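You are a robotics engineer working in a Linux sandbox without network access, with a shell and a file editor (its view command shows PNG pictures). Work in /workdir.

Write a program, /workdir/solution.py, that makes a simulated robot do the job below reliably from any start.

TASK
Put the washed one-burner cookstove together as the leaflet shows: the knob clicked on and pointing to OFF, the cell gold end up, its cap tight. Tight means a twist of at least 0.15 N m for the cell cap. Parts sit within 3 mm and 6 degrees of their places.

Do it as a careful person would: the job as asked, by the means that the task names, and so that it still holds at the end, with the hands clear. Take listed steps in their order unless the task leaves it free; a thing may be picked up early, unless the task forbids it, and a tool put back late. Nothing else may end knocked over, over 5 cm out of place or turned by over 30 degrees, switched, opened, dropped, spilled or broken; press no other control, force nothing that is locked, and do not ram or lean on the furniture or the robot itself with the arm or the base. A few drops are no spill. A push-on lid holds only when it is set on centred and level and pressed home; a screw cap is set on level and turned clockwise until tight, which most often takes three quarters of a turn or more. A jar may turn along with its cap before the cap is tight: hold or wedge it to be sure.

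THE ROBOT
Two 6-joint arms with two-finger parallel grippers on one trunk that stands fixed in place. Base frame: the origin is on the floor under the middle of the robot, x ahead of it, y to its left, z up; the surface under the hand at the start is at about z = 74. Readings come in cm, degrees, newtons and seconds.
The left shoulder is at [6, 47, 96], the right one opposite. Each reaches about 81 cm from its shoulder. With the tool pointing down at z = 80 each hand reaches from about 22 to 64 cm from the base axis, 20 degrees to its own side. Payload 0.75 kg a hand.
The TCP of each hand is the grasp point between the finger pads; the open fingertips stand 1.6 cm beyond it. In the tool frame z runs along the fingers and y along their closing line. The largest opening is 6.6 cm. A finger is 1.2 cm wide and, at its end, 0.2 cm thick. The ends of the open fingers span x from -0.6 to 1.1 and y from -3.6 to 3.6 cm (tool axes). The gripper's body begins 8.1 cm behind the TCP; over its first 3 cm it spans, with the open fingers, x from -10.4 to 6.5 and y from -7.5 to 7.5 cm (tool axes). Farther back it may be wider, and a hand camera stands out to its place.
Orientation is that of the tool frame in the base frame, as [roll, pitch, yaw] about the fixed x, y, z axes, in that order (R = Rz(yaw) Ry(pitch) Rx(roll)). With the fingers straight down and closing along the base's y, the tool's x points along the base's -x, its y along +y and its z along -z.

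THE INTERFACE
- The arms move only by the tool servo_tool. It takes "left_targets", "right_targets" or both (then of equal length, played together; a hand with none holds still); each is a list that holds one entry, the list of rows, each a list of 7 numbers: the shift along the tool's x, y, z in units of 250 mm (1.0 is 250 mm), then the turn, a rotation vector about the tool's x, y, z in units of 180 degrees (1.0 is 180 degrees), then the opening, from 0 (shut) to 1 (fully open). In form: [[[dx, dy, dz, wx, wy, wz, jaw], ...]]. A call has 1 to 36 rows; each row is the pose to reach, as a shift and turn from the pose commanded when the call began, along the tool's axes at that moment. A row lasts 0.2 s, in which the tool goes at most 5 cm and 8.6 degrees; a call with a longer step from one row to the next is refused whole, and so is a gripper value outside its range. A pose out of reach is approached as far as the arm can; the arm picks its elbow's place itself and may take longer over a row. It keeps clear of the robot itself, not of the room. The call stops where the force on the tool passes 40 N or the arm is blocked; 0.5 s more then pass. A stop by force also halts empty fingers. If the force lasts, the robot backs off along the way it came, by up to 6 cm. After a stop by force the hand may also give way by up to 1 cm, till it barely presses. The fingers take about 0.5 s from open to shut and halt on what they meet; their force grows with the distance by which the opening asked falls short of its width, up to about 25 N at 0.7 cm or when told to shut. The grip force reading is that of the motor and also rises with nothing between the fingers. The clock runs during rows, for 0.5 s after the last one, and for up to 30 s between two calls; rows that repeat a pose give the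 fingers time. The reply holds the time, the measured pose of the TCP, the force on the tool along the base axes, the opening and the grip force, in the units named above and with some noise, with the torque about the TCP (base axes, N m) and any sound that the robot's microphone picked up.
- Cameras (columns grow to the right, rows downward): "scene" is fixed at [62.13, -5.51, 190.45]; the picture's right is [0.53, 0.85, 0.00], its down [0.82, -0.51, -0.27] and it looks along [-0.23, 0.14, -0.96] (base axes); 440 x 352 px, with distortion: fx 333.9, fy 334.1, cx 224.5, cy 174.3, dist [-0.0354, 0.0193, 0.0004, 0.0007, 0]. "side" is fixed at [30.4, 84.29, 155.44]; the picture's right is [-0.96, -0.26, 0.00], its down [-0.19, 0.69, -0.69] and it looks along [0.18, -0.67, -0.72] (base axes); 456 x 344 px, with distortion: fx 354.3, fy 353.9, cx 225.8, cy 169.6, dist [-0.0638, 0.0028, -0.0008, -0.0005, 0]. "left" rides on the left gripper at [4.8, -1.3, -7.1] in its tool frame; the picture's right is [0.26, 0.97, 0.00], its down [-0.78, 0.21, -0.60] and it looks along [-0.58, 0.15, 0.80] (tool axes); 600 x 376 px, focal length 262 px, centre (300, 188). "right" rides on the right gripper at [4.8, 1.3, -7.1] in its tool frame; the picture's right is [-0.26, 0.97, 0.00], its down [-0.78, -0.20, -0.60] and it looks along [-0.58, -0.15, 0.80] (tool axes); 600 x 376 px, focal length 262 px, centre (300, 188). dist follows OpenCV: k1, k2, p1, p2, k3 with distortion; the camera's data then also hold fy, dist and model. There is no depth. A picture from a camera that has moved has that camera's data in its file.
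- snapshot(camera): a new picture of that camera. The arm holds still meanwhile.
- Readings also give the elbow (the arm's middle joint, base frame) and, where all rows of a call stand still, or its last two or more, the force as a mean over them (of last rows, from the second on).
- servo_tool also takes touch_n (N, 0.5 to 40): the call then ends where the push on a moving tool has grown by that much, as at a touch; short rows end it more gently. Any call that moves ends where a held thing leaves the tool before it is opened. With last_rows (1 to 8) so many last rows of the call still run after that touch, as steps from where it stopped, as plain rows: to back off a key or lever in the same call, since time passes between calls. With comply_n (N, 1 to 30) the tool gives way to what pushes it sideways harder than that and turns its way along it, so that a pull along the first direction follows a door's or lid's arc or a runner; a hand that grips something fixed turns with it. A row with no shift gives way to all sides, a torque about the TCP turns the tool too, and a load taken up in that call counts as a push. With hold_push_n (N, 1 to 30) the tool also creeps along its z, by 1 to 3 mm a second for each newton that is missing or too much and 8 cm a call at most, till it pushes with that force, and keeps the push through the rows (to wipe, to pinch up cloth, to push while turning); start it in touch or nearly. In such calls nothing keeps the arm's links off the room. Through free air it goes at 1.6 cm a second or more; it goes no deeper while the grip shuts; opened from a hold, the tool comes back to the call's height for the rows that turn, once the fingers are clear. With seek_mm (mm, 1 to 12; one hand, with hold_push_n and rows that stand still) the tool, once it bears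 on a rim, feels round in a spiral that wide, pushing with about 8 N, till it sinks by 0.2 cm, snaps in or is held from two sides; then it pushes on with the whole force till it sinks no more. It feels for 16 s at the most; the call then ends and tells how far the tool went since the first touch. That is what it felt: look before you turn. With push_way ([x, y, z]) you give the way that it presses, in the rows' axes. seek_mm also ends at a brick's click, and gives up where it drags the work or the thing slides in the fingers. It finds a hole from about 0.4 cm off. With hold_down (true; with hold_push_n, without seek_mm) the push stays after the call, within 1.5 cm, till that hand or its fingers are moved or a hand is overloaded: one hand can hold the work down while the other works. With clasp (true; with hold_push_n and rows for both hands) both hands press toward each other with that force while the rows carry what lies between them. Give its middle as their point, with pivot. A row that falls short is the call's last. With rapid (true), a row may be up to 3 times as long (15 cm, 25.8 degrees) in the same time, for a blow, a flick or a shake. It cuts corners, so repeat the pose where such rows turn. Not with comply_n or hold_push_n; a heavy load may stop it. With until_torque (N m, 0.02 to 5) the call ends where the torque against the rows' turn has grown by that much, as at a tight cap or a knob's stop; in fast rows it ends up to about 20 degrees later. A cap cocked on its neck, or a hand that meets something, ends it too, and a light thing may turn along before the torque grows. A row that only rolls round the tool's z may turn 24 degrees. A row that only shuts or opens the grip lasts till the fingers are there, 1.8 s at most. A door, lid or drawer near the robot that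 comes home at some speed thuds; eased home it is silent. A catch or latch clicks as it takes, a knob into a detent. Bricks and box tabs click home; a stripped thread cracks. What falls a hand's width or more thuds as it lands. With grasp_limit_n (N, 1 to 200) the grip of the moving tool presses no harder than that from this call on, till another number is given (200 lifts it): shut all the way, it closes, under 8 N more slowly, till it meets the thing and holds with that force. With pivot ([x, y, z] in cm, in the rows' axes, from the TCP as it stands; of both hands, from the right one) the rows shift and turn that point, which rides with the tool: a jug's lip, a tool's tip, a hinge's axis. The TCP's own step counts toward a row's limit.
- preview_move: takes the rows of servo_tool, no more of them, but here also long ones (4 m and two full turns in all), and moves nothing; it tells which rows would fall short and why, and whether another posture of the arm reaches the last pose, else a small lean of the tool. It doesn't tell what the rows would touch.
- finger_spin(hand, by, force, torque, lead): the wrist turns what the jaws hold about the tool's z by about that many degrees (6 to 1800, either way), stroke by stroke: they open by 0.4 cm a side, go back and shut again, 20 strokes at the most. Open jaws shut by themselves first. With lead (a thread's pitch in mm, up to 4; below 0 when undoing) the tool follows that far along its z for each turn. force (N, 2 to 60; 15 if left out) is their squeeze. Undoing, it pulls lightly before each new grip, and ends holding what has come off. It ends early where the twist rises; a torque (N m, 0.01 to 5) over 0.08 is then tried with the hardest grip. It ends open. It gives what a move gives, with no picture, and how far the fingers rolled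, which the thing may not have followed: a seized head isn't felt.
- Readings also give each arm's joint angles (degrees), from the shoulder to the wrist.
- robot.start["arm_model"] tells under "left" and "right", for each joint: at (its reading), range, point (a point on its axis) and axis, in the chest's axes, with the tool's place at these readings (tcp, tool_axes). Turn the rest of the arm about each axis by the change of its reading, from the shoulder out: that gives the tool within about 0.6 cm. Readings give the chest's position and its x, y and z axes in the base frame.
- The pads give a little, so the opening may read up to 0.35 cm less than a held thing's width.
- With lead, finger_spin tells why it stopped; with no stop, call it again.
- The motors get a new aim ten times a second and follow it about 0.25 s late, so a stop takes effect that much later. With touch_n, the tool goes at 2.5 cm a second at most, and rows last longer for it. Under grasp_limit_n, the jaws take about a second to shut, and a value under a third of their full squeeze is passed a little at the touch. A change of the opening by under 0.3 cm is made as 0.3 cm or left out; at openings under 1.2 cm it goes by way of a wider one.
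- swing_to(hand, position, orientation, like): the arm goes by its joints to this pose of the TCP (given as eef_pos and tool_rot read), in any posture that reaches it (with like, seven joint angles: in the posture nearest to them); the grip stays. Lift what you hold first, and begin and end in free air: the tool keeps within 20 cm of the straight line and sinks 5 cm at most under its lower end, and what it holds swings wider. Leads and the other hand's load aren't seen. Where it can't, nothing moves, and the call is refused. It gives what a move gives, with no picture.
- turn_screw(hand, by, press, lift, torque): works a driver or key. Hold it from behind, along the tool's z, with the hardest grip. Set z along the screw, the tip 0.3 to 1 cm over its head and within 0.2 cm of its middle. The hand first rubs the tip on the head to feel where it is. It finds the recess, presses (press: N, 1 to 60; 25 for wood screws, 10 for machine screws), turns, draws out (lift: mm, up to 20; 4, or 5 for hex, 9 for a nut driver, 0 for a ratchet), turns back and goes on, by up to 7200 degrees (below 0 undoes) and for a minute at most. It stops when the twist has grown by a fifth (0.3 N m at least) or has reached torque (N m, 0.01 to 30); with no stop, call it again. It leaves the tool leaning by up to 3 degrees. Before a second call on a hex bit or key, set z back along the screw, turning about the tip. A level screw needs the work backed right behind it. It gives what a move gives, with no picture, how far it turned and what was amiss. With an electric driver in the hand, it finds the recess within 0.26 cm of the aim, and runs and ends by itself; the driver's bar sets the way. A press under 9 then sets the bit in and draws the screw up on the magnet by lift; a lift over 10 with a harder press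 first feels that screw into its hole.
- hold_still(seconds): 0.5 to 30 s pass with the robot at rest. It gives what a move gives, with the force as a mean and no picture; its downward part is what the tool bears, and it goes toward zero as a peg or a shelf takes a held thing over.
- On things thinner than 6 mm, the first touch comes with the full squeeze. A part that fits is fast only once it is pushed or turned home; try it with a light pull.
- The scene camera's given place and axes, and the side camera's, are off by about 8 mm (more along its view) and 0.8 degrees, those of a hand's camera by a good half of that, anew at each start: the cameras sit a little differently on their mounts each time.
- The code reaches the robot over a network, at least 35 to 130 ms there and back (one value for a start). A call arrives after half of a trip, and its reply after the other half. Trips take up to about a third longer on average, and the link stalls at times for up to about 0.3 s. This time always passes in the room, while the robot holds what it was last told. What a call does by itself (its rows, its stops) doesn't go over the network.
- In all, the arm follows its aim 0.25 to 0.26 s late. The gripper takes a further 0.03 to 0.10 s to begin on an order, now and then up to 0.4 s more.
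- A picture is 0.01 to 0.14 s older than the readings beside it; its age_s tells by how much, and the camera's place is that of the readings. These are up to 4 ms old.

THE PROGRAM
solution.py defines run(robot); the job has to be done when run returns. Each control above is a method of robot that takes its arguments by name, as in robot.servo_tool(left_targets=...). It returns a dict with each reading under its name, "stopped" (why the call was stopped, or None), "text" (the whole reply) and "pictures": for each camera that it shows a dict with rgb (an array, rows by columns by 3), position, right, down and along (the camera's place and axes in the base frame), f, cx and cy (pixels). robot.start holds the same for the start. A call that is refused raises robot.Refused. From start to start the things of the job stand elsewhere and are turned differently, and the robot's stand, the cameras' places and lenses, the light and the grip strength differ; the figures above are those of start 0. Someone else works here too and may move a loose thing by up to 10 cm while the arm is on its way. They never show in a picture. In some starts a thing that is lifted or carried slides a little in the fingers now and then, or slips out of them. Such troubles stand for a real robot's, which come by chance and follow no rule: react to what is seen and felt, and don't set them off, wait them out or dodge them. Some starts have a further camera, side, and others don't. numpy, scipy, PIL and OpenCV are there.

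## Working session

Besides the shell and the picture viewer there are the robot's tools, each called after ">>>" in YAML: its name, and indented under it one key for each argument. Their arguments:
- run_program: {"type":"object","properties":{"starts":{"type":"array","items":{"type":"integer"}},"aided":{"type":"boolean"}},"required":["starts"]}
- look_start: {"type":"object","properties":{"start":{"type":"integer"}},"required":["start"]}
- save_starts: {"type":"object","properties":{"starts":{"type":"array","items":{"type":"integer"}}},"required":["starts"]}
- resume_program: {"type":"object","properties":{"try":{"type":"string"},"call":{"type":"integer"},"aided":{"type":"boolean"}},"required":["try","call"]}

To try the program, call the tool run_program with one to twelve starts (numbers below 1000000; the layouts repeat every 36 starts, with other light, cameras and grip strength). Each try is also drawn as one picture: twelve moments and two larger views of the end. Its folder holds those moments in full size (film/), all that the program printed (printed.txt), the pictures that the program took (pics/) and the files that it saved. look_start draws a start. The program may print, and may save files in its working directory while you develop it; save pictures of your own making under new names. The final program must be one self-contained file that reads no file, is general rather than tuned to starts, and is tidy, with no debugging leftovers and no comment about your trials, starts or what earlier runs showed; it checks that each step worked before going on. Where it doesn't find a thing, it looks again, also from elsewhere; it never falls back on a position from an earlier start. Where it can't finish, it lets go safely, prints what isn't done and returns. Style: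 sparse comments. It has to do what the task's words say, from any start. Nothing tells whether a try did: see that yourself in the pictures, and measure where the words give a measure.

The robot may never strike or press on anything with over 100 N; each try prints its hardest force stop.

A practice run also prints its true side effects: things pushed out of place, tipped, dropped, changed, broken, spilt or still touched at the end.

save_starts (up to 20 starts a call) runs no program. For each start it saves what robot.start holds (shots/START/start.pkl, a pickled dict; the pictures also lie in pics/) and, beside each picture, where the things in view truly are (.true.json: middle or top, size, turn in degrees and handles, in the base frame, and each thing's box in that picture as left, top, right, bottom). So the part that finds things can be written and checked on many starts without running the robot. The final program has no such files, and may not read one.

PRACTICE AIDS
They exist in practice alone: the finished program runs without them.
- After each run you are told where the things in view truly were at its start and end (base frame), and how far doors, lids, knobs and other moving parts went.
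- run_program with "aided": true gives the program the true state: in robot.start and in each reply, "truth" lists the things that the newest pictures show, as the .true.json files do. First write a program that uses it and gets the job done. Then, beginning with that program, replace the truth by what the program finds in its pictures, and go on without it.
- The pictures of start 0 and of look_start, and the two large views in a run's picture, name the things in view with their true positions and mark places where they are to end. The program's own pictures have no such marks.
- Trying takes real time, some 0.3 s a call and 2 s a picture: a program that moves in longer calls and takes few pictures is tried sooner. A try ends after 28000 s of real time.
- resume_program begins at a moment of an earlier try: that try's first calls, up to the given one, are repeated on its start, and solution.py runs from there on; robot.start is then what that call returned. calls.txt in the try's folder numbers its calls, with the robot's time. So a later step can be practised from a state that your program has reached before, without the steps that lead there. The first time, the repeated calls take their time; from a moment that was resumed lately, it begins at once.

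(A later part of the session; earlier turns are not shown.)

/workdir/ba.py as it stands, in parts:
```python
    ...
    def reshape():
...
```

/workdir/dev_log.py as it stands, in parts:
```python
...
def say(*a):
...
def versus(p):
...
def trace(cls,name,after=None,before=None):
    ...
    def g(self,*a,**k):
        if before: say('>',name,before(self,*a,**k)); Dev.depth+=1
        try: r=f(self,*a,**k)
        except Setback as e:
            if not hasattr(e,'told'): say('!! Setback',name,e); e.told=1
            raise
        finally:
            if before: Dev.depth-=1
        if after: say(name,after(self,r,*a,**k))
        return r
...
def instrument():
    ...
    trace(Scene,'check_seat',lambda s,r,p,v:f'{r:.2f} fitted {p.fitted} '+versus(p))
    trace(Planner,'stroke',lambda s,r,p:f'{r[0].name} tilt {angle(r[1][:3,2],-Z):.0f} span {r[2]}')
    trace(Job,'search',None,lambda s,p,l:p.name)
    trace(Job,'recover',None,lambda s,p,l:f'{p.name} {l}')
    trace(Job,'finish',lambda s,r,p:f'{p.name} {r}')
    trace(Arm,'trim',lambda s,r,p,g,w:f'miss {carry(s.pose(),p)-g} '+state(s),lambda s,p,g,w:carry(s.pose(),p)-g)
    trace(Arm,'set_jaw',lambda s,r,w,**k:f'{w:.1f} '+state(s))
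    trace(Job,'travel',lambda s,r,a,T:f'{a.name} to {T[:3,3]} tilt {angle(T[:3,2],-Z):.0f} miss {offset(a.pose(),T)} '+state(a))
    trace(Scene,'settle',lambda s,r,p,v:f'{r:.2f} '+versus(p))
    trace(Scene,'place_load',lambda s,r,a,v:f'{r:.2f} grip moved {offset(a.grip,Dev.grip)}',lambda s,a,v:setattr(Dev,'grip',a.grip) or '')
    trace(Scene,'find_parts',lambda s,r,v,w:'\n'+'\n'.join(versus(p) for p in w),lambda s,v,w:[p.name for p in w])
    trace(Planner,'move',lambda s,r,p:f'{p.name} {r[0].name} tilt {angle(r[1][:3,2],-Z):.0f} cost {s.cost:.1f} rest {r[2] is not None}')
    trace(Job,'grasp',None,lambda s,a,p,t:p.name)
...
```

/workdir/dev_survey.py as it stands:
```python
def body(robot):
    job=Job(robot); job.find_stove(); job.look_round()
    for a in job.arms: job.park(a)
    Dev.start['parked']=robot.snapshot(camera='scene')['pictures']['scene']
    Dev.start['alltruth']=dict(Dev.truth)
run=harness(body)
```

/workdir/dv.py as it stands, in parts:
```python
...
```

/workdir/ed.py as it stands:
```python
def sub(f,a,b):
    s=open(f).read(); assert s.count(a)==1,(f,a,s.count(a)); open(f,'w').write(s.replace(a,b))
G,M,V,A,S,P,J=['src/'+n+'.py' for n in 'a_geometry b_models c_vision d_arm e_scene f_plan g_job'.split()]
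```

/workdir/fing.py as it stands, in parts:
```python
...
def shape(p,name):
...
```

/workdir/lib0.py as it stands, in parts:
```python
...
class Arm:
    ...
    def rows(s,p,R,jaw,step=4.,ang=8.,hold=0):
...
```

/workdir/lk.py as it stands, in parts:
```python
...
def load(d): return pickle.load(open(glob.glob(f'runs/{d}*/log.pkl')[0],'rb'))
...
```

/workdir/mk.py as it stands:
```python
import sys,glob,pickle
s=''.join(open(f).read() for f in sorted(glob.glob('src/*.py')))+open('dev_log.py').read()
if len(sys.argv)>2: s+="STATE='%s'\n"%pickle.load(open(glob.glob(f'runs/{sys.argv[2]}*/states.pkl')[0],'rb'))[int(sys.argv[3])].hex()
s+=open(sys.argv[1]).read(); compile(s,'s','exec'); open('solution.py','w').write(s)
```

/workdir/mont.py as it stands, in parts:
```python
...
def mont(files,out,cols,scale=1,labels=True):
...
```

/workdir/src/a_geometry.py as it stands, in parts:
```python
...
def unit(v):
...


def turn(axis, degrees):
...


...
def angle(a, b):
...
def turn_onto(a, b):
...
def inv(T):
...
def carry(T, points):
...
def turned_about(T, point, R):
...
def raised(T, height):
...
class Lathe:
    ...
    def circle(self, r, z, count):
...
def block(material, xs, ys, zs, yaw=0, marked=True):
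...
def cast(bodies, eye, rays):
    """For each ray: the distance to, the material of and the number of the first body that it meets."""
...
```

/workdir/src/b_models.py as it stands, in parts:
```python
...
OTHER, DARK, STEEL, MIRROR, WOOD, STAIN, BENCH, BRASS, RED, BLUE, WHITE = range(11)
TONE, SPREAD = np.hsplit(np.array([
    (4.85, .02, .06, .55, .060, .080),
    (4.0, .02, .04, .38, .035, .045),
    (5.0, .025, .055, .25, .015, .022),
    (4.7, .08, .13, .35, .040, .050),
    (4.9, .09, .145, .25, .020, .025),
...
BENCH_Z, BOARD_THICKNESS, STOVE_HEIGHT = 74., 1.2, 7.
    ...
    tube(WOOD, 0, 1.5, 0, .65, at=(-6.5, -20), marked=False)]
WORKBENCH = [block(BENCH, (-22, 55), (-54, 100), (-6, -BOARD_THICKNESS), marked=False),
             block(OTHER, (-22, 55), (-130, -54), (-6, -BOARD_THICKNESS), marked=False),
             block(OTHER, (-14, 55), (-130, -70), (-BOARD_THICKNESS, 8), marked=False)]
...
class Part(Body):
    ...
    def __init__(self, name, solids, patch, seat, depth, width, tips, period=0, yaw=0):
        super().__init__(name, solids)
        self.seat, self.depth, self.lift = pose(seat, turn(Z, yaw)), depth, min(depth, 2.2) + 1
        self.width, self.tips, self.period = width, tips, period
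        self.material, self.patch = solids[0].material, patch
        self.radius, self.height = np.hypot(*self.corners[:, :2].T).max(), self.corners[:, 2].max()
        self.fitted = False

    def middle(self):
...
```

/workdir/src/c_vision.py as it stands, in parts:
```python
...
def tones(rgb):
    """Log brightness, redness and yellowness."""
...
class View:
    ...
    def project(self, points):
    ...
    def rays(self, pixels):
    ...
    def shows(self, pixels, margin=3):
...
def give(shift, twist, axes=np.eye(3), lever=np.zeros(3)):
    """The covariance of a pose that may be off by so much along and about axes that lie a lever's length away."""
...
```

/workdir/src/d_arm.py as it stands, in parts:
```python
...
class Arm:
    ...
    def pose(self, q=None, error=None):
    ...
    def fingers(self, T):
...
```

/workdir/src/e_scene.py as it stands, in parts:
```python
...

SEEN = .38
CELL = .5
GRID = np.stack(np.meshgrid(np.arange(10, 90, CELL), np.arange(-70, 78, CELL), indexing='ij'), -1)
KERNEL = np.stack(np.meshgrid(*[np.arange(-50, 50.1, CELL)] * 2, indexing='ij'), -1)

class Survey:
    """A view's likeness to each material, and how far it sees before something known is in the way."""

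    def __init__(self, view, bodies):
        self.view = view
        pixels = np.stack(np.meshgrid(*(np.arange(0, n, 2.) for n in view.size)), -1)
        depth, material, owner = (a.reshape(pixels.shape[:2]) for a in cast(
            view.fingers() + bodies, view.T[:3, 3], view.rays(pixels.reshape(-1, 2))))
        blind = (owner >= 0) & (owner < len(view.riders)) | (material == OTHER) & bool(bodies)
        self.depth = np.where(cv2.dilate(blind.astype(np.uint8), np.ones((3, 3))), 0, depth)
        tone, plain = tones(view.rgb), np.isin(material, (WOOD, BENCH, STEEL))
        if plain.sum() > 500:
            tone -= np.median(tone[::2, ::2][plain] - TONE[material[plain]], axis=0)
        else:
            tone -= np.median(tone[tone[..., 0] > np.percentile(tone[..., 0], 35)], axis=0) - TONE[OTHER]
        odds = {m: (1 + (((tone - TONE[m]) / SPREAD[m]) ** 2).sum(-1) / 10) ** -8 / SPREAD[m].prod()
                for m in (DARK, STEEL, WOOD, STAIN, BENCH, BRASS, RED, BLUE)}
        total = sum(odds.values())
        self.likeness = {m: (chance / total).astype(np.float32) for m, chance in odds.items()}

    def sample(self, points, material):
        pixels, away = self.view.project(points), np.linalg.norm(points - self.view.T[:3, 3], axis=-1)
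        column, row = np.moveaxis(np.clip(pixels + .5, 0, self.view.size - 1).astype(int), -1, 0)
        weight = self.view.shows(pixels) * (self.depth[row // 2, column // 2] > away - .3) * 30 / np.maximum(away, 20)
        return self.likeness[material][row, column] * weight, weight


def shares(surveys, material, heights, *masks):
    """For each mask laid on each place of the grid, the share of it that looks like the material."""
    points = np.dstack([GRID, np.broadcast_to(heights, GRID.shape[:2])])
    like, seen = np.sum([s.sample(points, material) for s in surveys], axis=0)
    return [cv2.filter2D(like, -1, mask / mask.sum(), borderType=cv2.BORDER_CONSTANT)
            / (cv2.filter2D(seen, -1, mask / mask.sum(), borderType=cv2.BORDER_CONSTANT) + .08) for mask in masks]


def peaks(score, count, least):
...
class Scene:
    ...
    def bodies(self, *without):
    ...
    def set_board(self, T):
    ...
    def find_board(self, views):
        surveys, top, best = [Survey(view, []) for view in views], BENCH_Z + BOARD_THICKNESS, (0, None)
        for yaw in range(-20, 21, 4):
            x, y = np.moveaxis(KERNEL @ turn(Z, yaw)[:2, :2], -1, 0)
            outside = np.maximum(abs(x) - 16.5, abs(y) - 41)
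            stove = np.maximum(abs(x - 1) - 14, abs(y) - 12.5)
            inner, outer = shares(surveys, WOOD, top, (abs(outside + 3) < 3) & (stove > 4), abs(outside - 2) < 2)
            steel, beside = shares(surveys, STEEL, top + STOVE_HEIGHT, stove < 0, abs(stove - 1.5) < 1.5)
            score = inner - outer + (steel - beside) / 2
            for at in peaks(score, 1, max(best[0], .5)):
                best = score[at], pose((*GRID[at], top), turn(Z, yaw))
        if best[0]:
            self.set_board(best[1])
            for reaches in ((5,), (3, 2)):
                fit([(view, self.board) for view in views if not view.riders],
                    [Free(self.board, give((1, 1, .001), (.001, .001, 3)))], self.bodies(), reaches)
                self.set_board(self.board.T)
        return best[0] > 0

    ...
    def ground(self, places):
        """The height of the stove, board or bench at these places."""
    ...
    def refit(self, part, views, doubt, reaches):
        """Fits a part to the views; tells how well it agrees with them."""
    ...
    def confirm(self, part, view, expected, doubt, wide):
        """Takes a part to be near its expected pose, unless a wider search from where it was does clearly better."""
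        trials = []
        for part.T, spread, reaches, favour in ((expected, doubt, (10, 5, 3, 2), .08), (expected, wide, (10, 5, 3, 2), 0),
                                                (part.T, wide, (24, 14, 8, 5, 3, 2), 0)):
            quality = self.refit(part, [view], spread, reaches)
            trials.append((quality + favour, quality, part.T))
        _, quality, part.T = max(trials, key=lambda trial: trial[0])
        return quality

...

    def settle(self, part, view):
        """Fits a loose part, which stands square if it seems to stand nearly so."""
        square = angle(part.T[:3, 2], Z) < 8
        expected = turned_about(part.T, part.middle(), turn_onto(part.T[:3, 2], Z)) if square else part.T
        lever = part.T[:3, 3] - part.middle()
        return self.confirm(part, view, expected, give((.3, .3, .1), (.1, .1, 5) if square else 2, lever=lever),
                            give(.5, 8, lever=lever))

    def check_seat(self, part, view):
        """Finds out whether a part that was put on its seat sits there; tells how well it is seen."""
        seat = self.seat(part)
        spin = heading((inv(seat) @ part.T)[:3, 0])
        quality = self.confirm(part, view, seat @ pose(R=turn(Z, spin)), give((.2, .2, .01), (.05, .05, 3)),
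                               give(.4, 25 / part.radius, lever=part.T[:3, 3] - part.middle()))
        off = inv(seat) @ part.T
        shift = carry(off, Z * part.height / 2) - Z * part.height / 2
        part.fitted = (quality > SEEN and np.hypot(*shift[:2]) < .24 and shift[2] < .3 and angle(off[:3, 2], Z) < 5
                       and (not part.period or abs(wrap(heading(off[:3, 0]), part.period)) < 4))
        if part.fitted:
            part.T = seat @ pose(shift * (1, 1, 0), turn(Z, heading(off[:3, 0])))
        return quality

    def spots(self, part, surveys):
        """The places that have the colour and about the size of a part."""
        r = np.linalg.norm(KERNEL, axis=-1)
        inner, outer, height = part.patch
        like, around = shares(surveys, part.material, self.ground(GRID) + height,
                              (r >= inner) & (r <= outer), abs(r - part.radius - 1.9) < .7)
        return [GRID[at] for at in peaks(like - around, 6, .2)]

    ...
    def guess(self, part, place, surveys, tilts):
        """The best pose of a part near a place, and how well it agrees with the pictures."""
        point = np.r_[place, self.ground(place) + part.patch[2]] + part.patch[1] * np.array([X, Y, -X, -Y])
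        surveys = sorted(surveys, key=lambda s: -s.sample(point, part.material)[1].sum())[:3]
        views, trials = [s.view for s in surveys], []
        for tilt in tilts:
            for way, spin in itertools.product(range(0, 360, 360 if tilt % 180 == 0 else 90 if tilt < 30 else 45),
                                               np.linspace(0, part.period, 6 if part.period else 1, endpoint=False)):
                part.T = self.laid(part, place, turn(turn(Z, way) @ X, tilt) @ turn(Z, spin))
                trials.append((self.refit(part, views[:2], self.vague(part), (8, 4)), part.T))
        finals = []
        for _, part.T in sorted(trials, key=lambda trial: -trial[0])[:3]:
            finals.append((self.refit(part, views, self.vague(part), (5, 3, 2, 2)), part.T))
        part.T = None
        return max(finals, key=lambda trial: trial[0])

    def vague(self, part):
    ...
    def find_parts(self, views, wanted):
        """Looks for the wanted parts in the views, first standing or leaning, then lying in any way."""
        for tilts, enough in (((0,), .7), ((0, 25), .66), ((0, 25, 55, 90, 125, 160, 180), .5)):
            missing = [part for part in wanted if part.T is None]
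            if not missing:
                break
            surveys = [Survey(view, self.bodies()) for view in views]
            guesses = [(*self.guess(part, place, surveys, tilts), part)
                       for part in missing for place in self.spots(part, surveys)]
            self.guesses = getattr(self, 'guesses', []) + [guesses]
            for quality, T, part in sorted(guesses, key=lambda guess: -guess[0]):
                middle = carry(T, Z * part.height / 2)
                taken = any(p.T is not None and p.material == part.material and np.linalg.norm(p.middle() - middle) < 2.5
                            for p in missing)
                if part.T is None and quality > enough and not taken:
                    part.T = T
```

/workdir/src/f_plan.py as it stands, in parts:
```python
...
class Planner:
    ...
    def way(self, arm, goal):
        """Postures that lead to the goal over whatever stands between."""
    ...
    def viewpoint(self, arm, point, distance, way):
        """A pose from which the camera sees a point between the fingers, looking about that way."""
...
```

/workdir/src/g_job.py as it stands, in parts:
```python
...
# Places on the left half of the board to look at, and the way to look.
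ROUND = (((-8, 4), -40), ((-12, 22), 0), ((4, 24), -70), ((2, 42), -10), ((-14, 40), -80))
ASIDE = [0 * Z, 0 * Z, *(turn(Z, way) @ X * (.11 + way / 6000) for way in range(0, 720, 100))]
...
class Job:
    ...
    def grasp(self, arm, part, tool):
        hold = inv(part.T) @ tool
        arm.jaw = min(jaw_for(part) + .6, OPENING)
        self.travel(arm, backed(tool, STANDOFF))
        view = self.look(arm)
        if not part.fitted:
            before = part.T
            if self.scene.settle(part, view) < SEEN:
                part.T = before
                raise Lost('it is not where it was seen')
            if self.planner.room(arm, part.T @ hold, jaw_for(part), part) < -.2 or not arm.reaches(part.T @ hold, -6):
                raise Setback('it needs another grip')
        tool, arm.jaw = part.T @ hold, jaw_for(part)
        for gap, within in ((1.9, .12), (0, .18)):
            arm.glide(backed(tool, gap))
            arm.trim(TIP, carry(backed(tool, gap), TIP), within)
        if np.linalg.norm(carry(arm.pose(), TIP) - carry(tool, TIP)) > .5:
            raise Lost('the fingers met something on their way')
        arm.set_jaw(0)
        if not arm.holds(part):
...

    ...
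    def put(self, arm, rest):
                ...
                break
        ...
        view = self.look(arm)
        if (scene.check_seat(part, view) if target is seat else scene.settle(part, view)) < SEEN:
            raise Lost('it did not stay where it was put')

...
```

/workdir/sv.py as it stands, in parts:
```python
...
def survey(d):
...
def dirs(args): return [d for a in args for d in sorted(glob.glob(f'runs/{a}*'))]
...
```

View /workdir/v/a.png

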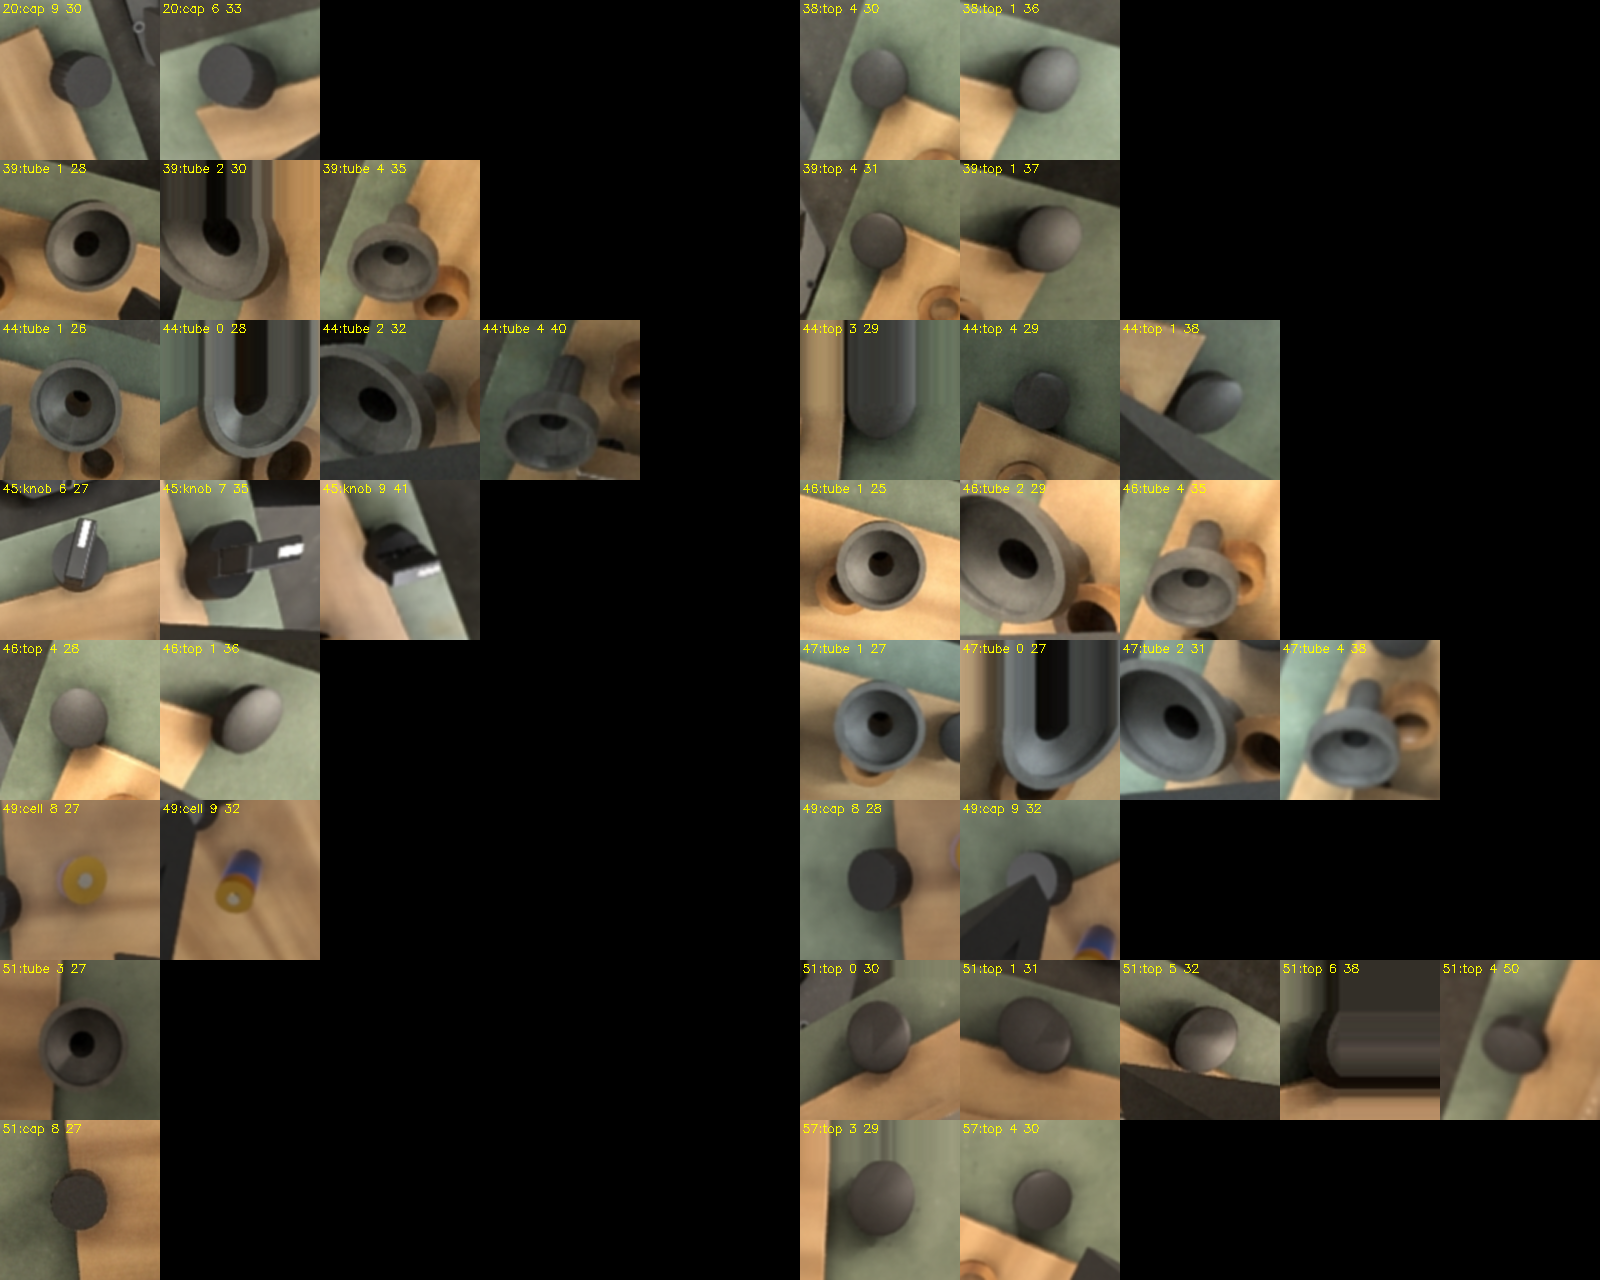

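```bash
cd /workdir && cat > sv3.py <<'E'
from sv import *
acc={}
for d in dirs(['022','023']):
    start,sc,views,tr,W=survey(d); plainbodies=sc.bodies()
    for p in sc.parts:
        e=tr.get(p.name)
        if e and not e['tilt']: p.T=inv(W)@pose((*e['centre'][:2],e['foot_top_z'][0]),turn(Z,e['yaw']))
    for view in views:
        pixels = np.stack(np.meshgrid(*(np.arange(0, n, 2.) for n in view.size)), -1); B=view.fingers()+sc.bodies()
        depth, material, owner = (a.reshape(pixels.shape[:2]) for a in cast(B, view.T[:3, 3], view.rays(pixels.reshape(-1, 2))))
        tone=tones(view.rgb)[::2,::2]; plain=np.isin(material,(WOOD,BENCH,STEEL)); tone=tone-np.median(tone[plain]-TONE[material[plain]],axis=0)
        for k,b in enumerate(B):
            for m in np.unique(material[owner==k]):
                mask=cv2.erode(((owner==k)&(material==m)).astype(np.uint8),np.ones((3,3)))>0
                t=tone[mask]
                if len(t): acc.setdefault((b.name,int(m)),[]).append(t[np.random.randint(len(t),size=min(len(t),100))])
np.set_printoptions(precision=3)
for k,v in sorted(acc.items(),key=lambda kv:kv[0][1]):
    v=np.vstack(v); print(k,len(v),np.median(v,0),(np.percentile(v,90,0)-np.percentile(v,10,0))/2.56,'model',TONE[k[1]],SPREAD[k[1]],np.corrcoef(v.T)[[0,0,1],[1,2,2]].round(1))
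E
export OMP_NUM_THREADS=1; python3 sv3.py &
cat > cov.py <<'E'
from dv import *
from tab import T as TR
pts=np.array([(x,y,0) for x in np.arange(-19,15,2.) for y in np.arange(1,46,2.) if not (x>-15 and y<15)]); wt=np.where(pts[:,0]<7,1,.4)
cands=[((x,y),w) for x in (-18,-12,-6,0,6) for y in (4,12,22,32,42) for w in (-80,-40,0,40)]
seen=[]
for s in (0,6,20,8):
    class R: pass
    R.start=pickle.load(open(f'shots/{s}/start.pkl','rb')); job=Job(R); sc=job.scene
    sc.set_board(pose((*TR[s]['burner parts board']['centre'][:2],75.2)))
    for arm in job.arms:
        P=carry(sc.board.T,pts*(1,arm.side,1)); rows=[]
        for (x,y),w in cands+list(ROUND):
            T=job.planner.viewpoint(arm,carry(sc.board.T,(x,y*arm.side,1)),19,w*arm.side); ok=np.zeros(len(P),bool)
            if T is not None:
                v=arm.view(R.start['pictures'][arm.name]); v.T=T@arm.mount; ok[:]=True
                for o in 2*np.array([X,Y,-X,-Y]):
                    px=v.project(P+o+Z); dist=np.linalg.norm(P+o+Z-v.T[:3,3],axis=1)
                    ok&=v.shows(px)&(cast(v.fingers()+sc.bodies(),v.T[:3,3],v.rays(px))[0]>dist-.3)&(dist<42)
            rows.append(ok)
        seen.append(rows)
seen=np.array(seen).transpose(1,0,2).astype(int)
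val=lambda c:(np.array([0,1,1.9,2.4,2.55,2.6])[np.minimum(c,5)]*wt).mean()
hist=lambda c:np.bincount(c[:,pts[:,0]<7].ravel(),minlength=5)[:5]/c[:,pts[:,0]<7].size
c=seen[len(cands):].sum(0); print('old',val(c),hist(c))
for n in (6,7,8):
    ch=[]
    for k in range(n): ch.append(max(range(len(cands)),key=lambda i:val(seen[ch+[i]].sum(0))-9*(i in ch)))
    for it in range(3):
        for k in range(n):
            o=ch[:k]+ch[k+1:]; ch[k]=max(range(len(cands)),key=lambda i:val(seen[o+[i]].sum(0))-9*(i in o))
    c=seen[ch].sum(0); print(n,val(c),hist(c),sorted(cands[i] for i in ch))
E
python3 cov.py; wait
```

```text
old 1.5715443686006825 [0.02 0.22 0.45 0.18 0.09]
6 2.0473677474402727 [0.02 0.03 0.08 0.26 0.32] [((-12, 22), -80), ((-12, 32), -80), ((-12, 32), 0), ((-6, 22), 0), ((0, 22), -40), ((0, 22), 0)]
7 2.120665529010239 [0.02 0.01 0.04 0.19 0.33] [((-12, 22), -80), ((-12, 22), 0), ((-12, 32), -80), ((-6, 22), 0), ((-6, 42), -40), ((0, 22), -40), ((0, 22), 0)]
8 2.159867747440273 [0.02 0.   0.02 0.09 0.25] [((-18, 22), -80), ((-12, 22), -80), ((-12, 22), 0), ((-12, 32), -80), ((-6, 22), 0), ((-6, 42), -40), ((0, 22), -40), ((0, 22), 0)]
('leaflet', 0) 16636 [4.802 0.015 0.054] [0.346 0.016 0.01 ] model [4.85 0.02 0.06] [0.55 0.06 0.08] [ 0.5 -0.5 -0. ]
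('stand', 0) 7766 [4.032 0.016 0.039] [0.403 0.009 0.018] model [4.85 0.02 0.06] [0.55 0.06 0.08] [-0.4 -0.4  0.7]
('bench', 0) 6027 [ 4.904 -0.01   0.056] [0.295 0.059 0.047] model [4.85 0.02 0.06] [0.55 0.06 0.08] [-0.3 -0.3  1. ]
('finger', 1) 36000 [4.058 0.016 0.037] [0.351 0.011 0.018] model [4.   0.02 0.04] [0.38  0.035 0.045] [-0.1  0.1  0.7]
('stove', 1) 7273 [3.91  0.019 0.037] [0.418 0.007 0.013] model [4.   0.02 0.04] [0.38  0.035 0.045] [-0.1 -0.   0.5]
('mixing tube', 1) 6612 [4.351 0.019 0.039] [0.364 0.009 0.013] model [4.   0.02 0.04] [0.38  0.035 0.045] [-0.4 -0.4  0.9]
('pan support', 1) 10912 [3.977 0.032 0.052] [0.236 0.012 0.016] model [4.   0.02 0.04] [0.38  0.035 0.045] [-0.6 -0.7  0.8]
('burner top', 1) 2390 [4.278 0.019 0.029] [0.183 0.005 0.008] model [4.   0.02 0.04] [0.38  0.035 0.045] [-0.7 -0.8  0.8]
('cap', 1) 3368 [4.194 0.014 0.027] [0.242 0.018 0.024] model [4.   0.02 0.04] [0.38  0.035 0.045] [-0.7 -0.8  1. ]
('knob', 1) 3680 [3.948 0.017 0.031] [0.326 0.017 0.024] model [4.   0.02 0.04] [0.38  0.035 0.045] [-0.4 -0.4  0.9]
('stove', 2) 14223 [4.996 0.026 0.06 ] [0.176 0.006 0.013] model [5.    0.025 0.055] [0.25  0.015 0.022] [-0.6 -0.6  0.9]
('drip dish', 2) 10688 [4.938 0.029 0.064] [0.275 0.011 0.019] model [5.    0.025 0.055] [0.25  0.015 0.022] [-0.8 -0.8  1. ]
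('stove', 3) 14937 [4.602 0.09  0.143] [0.228 0.024 0.031] model [4.7  0.08 0.13] [0.35 0.04 0.05] [-0.1 -0.1  0.9]
('cell', 3) 82 [4.961 0.022 0.049] [0.292 0.008 0.023] model [4.7  0.08 0.13] [0.35 0.04 0.05] [-0.5 -0.5  1. ]
('board', 4) 18000 [4.932 0.089 0.144] [0.186 0.009 0.01 ] model [4.9   0.09  0.145] [0.25  0.02  0.025] [-0.5 -0.3  0.8]
('board', 5) 7519 [4.651 0.136 0.189] [0.379 0.016 0.02 ] model [4.45  0.135 0.185] [0.35  0.025 0.03 ] [-0.6 -0.5  0.8]
('bench', 6) 18000 [ 4.735 -0.015  0.055] [0.199 0.01  0.007] model [ 4.75  -0.015  0.055] [0.28  0.012 0.018] [-0.5 -0.1  0.3]
('stove', 7) 4942 [4.538 0.111 0.257] [0.269 0.033 0.067] model [4.7  0.11 0.29] [0.35  0.035 0.055] [-0.4 -0.1  0.8]
('brass ring', 7) 3597 [4.697 0.113 0.275] [0.384 0.03  0.028] model [4.7  0.11 0.29] [0.35  0.035 0.055] [-0.9 -0.7  0.9]
('cell', 7) 2328 [4.667 0.109 0.275] [0.194 0.019 0.018] model [4.7  0.11 0.29] [0.35  0.035 0.055] [-0.7 -0.7  0.8]
('stove', 8) 66 [4.703 0.478 0.26 ] [0.06  0.026 0.016] model [4.6  0.4  0.23] [0.3  0.08 0.05] [-0.2 -0.3  1. ]
('collar', 8) 8790 [4.564 0.406 0.232] [0.171 0.045 0.027] model [4.6  0.4  0.23] [0.3  0.08 0.05] [-0.6 -0.7  0.9]
('cell', 9) 1414 [ 4.322 -0.042 -0.143] [0.311 0.056 0.085] model [ 4.4  -0.06 -0.2 ] [0.4  0.05 0.09] [-0.2 -0.3  0.9]
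('knob', 10) 43 [5.524 0.006 0.01 ] [0.04  0.009 0.013] model [5.45 0.01 0.03] [0.15  0.015 0.025] [0.4 0.4 0.8]
```

```bash
cd /workdir && python3 - <<'E'
from ed import *
sub(M,"(4.0, .02, .04, .38, .035, .045)","(4.1, .02, .037, .42, .018, .024)")
sub(M,"self.material, self.patch = solids[0].material, patch","self.materials, self.patch = {solid.material for solid in solids[:2]}, patch")
sub(S,"""    def sample(self, points, material):""","""    def sample(self, points, materials):""")
sub(S,"return self.likeness[material][row, column] * weight, weight","return sum(self.likeness[m][row, column] for m in materials) * weight, weight")
sub(S,"def shares(surveys, material, heights, *masks):","def shares(surveys, materials, heights, *masks):")
sub(S,"that looks like the material.","that looks like these materials.")
sub(S,"[s.sample(points, material) for s in surveys]","[s.sample(points, materials) for s in surveys]")
sub(S,"shares(surveys, WOOD,","shares(surveys, [WOOD],")
sub(S,"shares(surveys, STEEL,","shares(surveys, [STEEL],")
sub(S,"shares(surveys, part.material,","shares(surveys, part.materials,")
sub(S,"s.sample(point, part.material)","s.sample(point, part.materials)")
s=open(S).read()
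a=s.index("    def settle(self"); b=s.index("    def check_seat")
s=s[:a]+'''    def set_down(self, part, views, reaches=(3, 2, 2)):
        """Fits a loose part so that it rests on something, and squarely if it seems nearly so."""
        up = part.T[:3, 2]
        square = min((Z, -Z, unit(up * (1, 1, 0) + 1e-6 * X)), key=lambda way: angle(up, way))
        slant = 4 if angle(up, square) > 7 else .05
        if slant < 1:
            part.T = turned_about(part.T, part.middle(), turn_onto(up, square))
        corners, eye = carry(part.T, part.corners), part.middle() + 200 * Z
        rays, foot = unit(corners - eye), corners[corners[:, 2].argmin()]
        gaps = np.r_[eye[2] + cast(self.bodies(part), eye, rays)[0] * rays[:, 2], BENCH_Z] - foot[2]
        lever = part.T[:3, 3] - foot
        part.T = raised(part.T, gaps[np.abs(gaps).argmin()])
        return self.refit(part, views, give((.4, .4, .02), (slant, slant, 5), lever=lever), reaches)

    def settle(self, part, views, *searches):
        """Fits a loose part where it is, and also freely with each of these searches; keeps the best."""
        start = part.T
        trials = [(self.set_down(part, views, (8, 5, 3, 2)) + .03, part.T)]
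        for reaches in searches:
            part.T = start
            trials.append((self.refit(part, views, self.vague(part), reaches) - .15, part.T))
            trials.append((self.set_down(part, views), part.T))
        quality, part.T = max(trials, key=lambda trial: trial[0])
        return quality

'''+s[b:]
s=s.replace("finals.append((self.refit(part, views, self.vague(part), (5, 3, 2, 2)), part.T))","finals.append((self.settle(part, views, (5, 3, 2)), part.T))")
s=s.replace("""                taken = any(p.T is not None and p.material == part.material and np.linalg.norm(p.middle() - middle) < 2.5
                            for p in missing)""","""                taken = any(p.T is not None and p.materials & part.materials and np.hypot(*(p.middle() - middle)[:2]) < 2.5
                            for p in missing)""")
open(S,'w').write(s)
sub(J,"self.scene.settle(part, view)","self.scene.settle(part, [view], NEAR, WIDE)")
sub(J,"else scene.settle(part, view))","else scene.settle(part, [view], NEAR, WIDE))")
sub(S,"SEEN = .38\n","SEEN = .38\nNEAR, WIDE = (10, 5, 3, 2), (24, 14, 8, 5, 3, 2)\n")
sub(S,"""((expected, doubt, (10, 5, 3, 2), .08), (expected, wide, (10, 5, 3, 2), 0),
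                                                (part.T, wide, (24, 14, 8, 5, 3, 2), 0)):""","""((expected, doubt, NEAR, .08), (expected, wide, NEAR, 0), (part.T, wide, WIDE, 0)):""")
sub(J,"ROUND = (((-8, 4), -40), ((-12, 22), 0), ((4, 24), -70), ((2, 42), -10), ((-14, 40), -80))",
"ROUND = (((-10, 4), -40), ((-12, 22), -80), ((-12, 34), -80), ((-6, 42), -40), ((-12, 32), 0), ((-6, 20), 0), ((0, 22), -40))")
sub('dev_log.py',"lambda s,r,p,v:f'{r:.2f} '+versus(p))\n    trace(Scene,'place_load'","lambda s,r,p,v,*a:len(a)>1 and f'{r:.2f} '+versus(p))\n    trace(Scene,'place_load'")
sub('dev_log.py',"if after: say(name,after(self,r,*a,**k))","t=after and after(self,r,*a,**k)\n        if t: say(name,t)")
E
python3 mk.py dev_survey.py; export OMP_NUM_THREADS=1 OPENBLAS_NUM_THREADS=1; time python3 sv.py 022 023
```

```text
022_start0   dish 89/39 tube 85/17 ring 75/16  top 80/59 port 86/24 llar 77/ 0 knob 83/34 cell 80/21 cap 76/56 14s
022_start14  dish 88/38 tube 78/21 ring 74/28  top 74/48 port 81/24 llar 75/ 0 knob 67/42 cell 80/44 cap 75/64 30s
022_start16  dish 90/33 tube 85/23 ring 82/ 0  top 86/66 port 77/21 llar 83/ 0 knob 85/43 cell 80/28 cap 75/58 14s
022_start20  dish 86/49 tube 86/28 ring 77/24  top 73/63 port 85/22 llar 78/ 0 knob 81/42 cell 75/29 cap 70/56 20s
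022_start5   dish 96/45 tube 89/23 ring 82/ 0  top 76/55 port 91/23 llar 78/ 0 knob 85/36 cell 76/22 cap 76/50 16s
022_start6   dish 88/56 tube 73/28 ring 77/23  top 66/56 port 83/22 llar 79/ 0 knob 75/39 cell 77/31 cap 78/52 22s
023_start38  dish 93/30 tube 85/27 ring 78/30  top  0/62WRONG port 83/22 llar 81/ 0 knob 87/35 cell 86/27 cap 75/67 22s
023_start39  dish 84/31 tube  0/39MISS ring 80/ 0  top  0/58WRONG port 84/24 llar 78/ 0 knob 75/37 cell 81/31 cap 69/54 32s
023_start44  dish 89/37 tube 71/26 ring 79/23  top 60/59 port 91/23 llar 77/ 0 knob 72/39 cell 77/29 cap 74/44 29s
023_start45  dish 91/37 tube 70/22 ring 82/26  top 80/60 port 85/19 llar 81/ 0 knob 74/41 cell 74/51 cap 77/56 21s
023_start46  dish 90/28 tube 77/27 ring 79/ 0  top  0/63WRONG port 86/27 llar 81/ 0 knob 83/37 cell 79/27 cap 73/63 22s
023_start47  dish 85/39 tube 77/24 ring 70/24  top 84/55 port 81/21 llar 78/ 0 knob 72/42 cell 73/27 cap 76/51 17s
023_start49  dish 87/40 tube 78/21 ring 77/ 0  top 84/45 port 80/21 llar 76/ 0 knob 69/42 cell 72/25 cap 61/62 28s
023_start51  dish 90/33 tube 53/47MISS ring 73/ 0  top 72/70 port 81/27 llar 82/ 0 knob 89/39 cell 88/29 cap 68/68WRONG 28s
023_start54  dish 89/18 tube 85/23 ring 81/ 0  top 82/51 port 87/25 llar 79/ 0 knob 79/34 cell 84/37 cap 71/59 23s
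023_start57  dish 94/33 tube 72/22 ring 81/25  top 74/75 port 85/25 llar 82/ 0 knob 80/34 cell 85/42 cap 82/59 22s
023_start60  dish 88/41 tube 90/28 ring 78/ 0  top 85/71 port 89/25 llar 80/ 0 knob 74/47 cell 78/30 cap 71/80 13s
023_start62  dish 87/42 tube 78/21 ring 71/15  top 74/61 port 79/28 llar 81/ 0 knob 79/35 cell 73/25 cap 69/65 16s
real	3m23.798s
user	6m18.854s
sys	0m0.942s
```

```bash
cd /workdir && cat > sv4.py <<'E'
from sv import *
ims=[]
for a in sys.argv[1:]:
    d,name=a.split(':'); start,sc,views,tr,W=survey(dirs([d])[0]); p=[p for p in sc.parts if p.name.endswith(name)][0]
    c=carry(inv(W),tr[p.name]['centre']); S=[Survey(v,sc.bodies()) for v in views]
    r = np.linalg.norm(KERNEL, axis=-1); inner, outer, height = p.patch
    like, around = shares(S, p.materials, sc.ground(GRID) + height,(r >= inner) & (r <= outer), abs(r - p.radius - 1.9) < .7)
    at=np.unravel_index(np.linalg.norm(GRID-c[:2],axis=-1).argmin(),GRID.shape[:2]); print(a,c,like[at],around[at],[(GRID[k],round((like-around)[k],2)) for k in peaks(like-around,8,.1)])
    pts=np.dstack([GRID,sc.ground(GRID)+height]); l,s=np.sum([s.sample(pts,p.materials) for s in S],0)
    im=np.dstack([l/(s+.01),l/(s+.01),np.where(s==0,.5,l/(s+.01))]); im=cv2.resize((im*255).astype(np.uint8),None,fx=2.5,fy=2.5,interpolation=0); cv2.circle(im,(int(at[1]*2.5),int(at[0]*2.5)),14,(0,255,0)); ims.append(im)
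mont(ims,'v/a.png',2)
E
python3 sv4.py 023_start38:top 023_start39:top 023_start39:tube 023_start46:top
```

```text
023_start38:top [33.81 43.57 75.1 ] 0.7768436778696449 0.15645375124081348 [(array([56.5,  2. ]), np.float64(0.92)), (array([ 40.5, -40.5]), np.float64(0.9)), (array([ 43., -26.]), np.float64(0.87)), (array([42. , -5.5]), np.float64(0.83)), (array([ 29., -48.]), np.float64(0.71)), (array([29. , -4.5]), np.float64(0.7)), (array([29.,  1.]), np.float64(0.68)), (array([29. ,  5.5]), np.float64(0.67))]
023_start39:top [28.15 39.19 75.1 ] 0.7218013492007488 0.1471870865554565 [(array([ 42., -43.]), np.float64(0.89)), (array([51. , -0.5]), np.float64(0.87)), (array([ 38., -32.]), np.float64(0.83)), (array([37. , -7.5]), np.float64(0.72)), (array([ 24., -50.]), np.float64(0.71)), (array([23.5, 49. ]), np.float64(0.69)), (array([ 24., -39.]), np.float64(0.68)), (array([23.5, -5. ]), np.float64(0.67))]
023_start39:tube [29.65 24.7  78.1 ] 0.5137456089301914 0.0965002275309725 [(array([23., 48.]), np.float64(0.7)), (array([ 23.5, -40.5]), np.float64(0.66)), (array([ 23.5, -30.5]), np.float64(0.65)), (array([ 23.5, -47.5]), np.float64(0.64)), (array([ 41. , -42.5]), np.float64(0.63)), (array([ 23.5, -26. ]), np.float64(0.63)), (array([ 23.5, -44.5]), np.float64(0.62)), (array([23.5, -6. ]), np.float64(0.59))]
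023_start46:top [26.54 39.81 75.1 ] 0.6275920143231268 0.11179548568238379 [(array([ 34.5, -32.5]), np.float64(0.94)), (array([ 47.5, -38. ]), np.float64(0.91)), (array([48.5, -2.5]), np.float64(0.91)), (array([34. , -9.5]), np.float64(0.82)), (array([21., -7.]), np.float64(0.75)), (array([21. ,  0.5]), np.float64(0.72)), (array([ 20.5, -51.5]), np.float64(0.7)), (array([21., 45.]), np.float64(0.69))]
```

View /workdir/v/a.png

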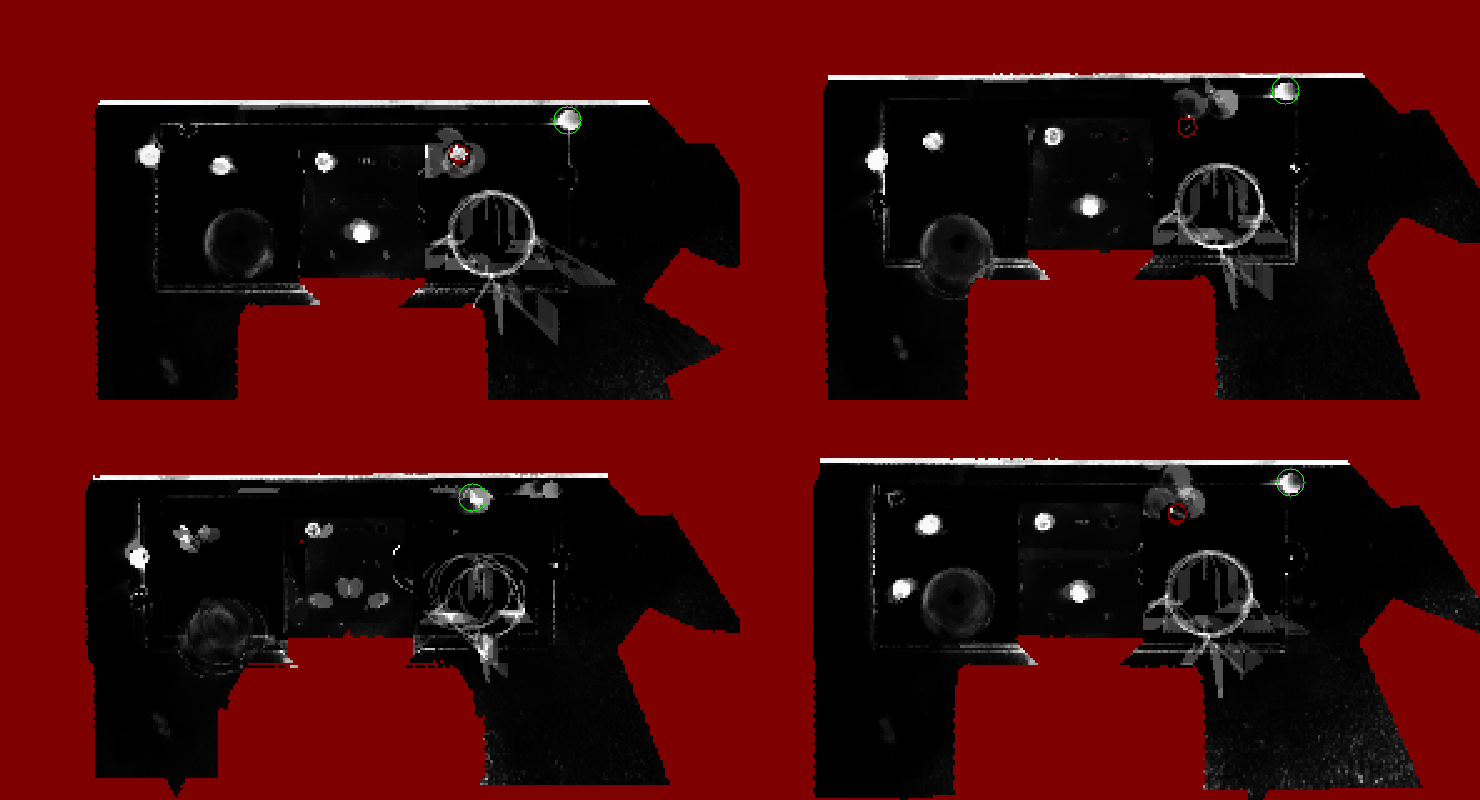

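```bash
cd /workdir && python3 - <<'E'
from ed import *
sub(M,"""WORKBENCH = [block(BENCH, (-22, 55), (-54, 100), (-6, -BOARD_THICKNESS), marked=False),
             block(OTHER, (-22, 55), (-130, -54), (-6, -BOARD_THICKNESS), marked=False),""",
"""WORKBENCH = [block(BENCH, (-20.5, 55), (-53, 100), (-1.3, -BOARD_THICKNESS), marked=False),
             block(OTHER, (-22, 55), (-130, 100), (-6, -1.3), marked=False),""")
sub(S,"""        self.depth = np.where(cv2.dilate(blind.astype(np.uint8), np.ones((3, 3))), 0, depth)""","""        self.depth = np.where(grown(blind), 0, depth)""")
sub(S,"""        tone, plain = tones(view.rgb), np.isin""","""        tone, plain = tones(view.rgb[::2, ::2]), np.isin""")
sub(S,"tone[::2, ::2][plain]","tone[plain]")
sub(S,"self.likeness = {m: (chance / total).astype(np.float32) for m, chance in odds.items()}","self.likeness = {m: chance / total * ~grown(material == m) for m, chance in odds.items()}")
sub(S,"np.clip(pixels + .5, 0, self.view.size - 1).astype(int), -1, 0)","np.clip(pixels + 1, 0, self.view.size - 1).astype(int) // 2, -1, 0)")
sub(S,"self.depth[row // 2, column // 2]","self.depth[row, column]")
sub(S,'''class Survey:
    """A view's likeness to each material, and how far it sees before something known is in the way."""''','''def grown(mask):
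    return cv2.dilate(mask.astype(np.uint8), np.ones((3, 3))) > 0


class Survey:
    """Where a view shows a material that the known bodies don't account for, and how far it sees."""''')
E
python3 mk.py dev_survey.py
```

```text
(no output)
```

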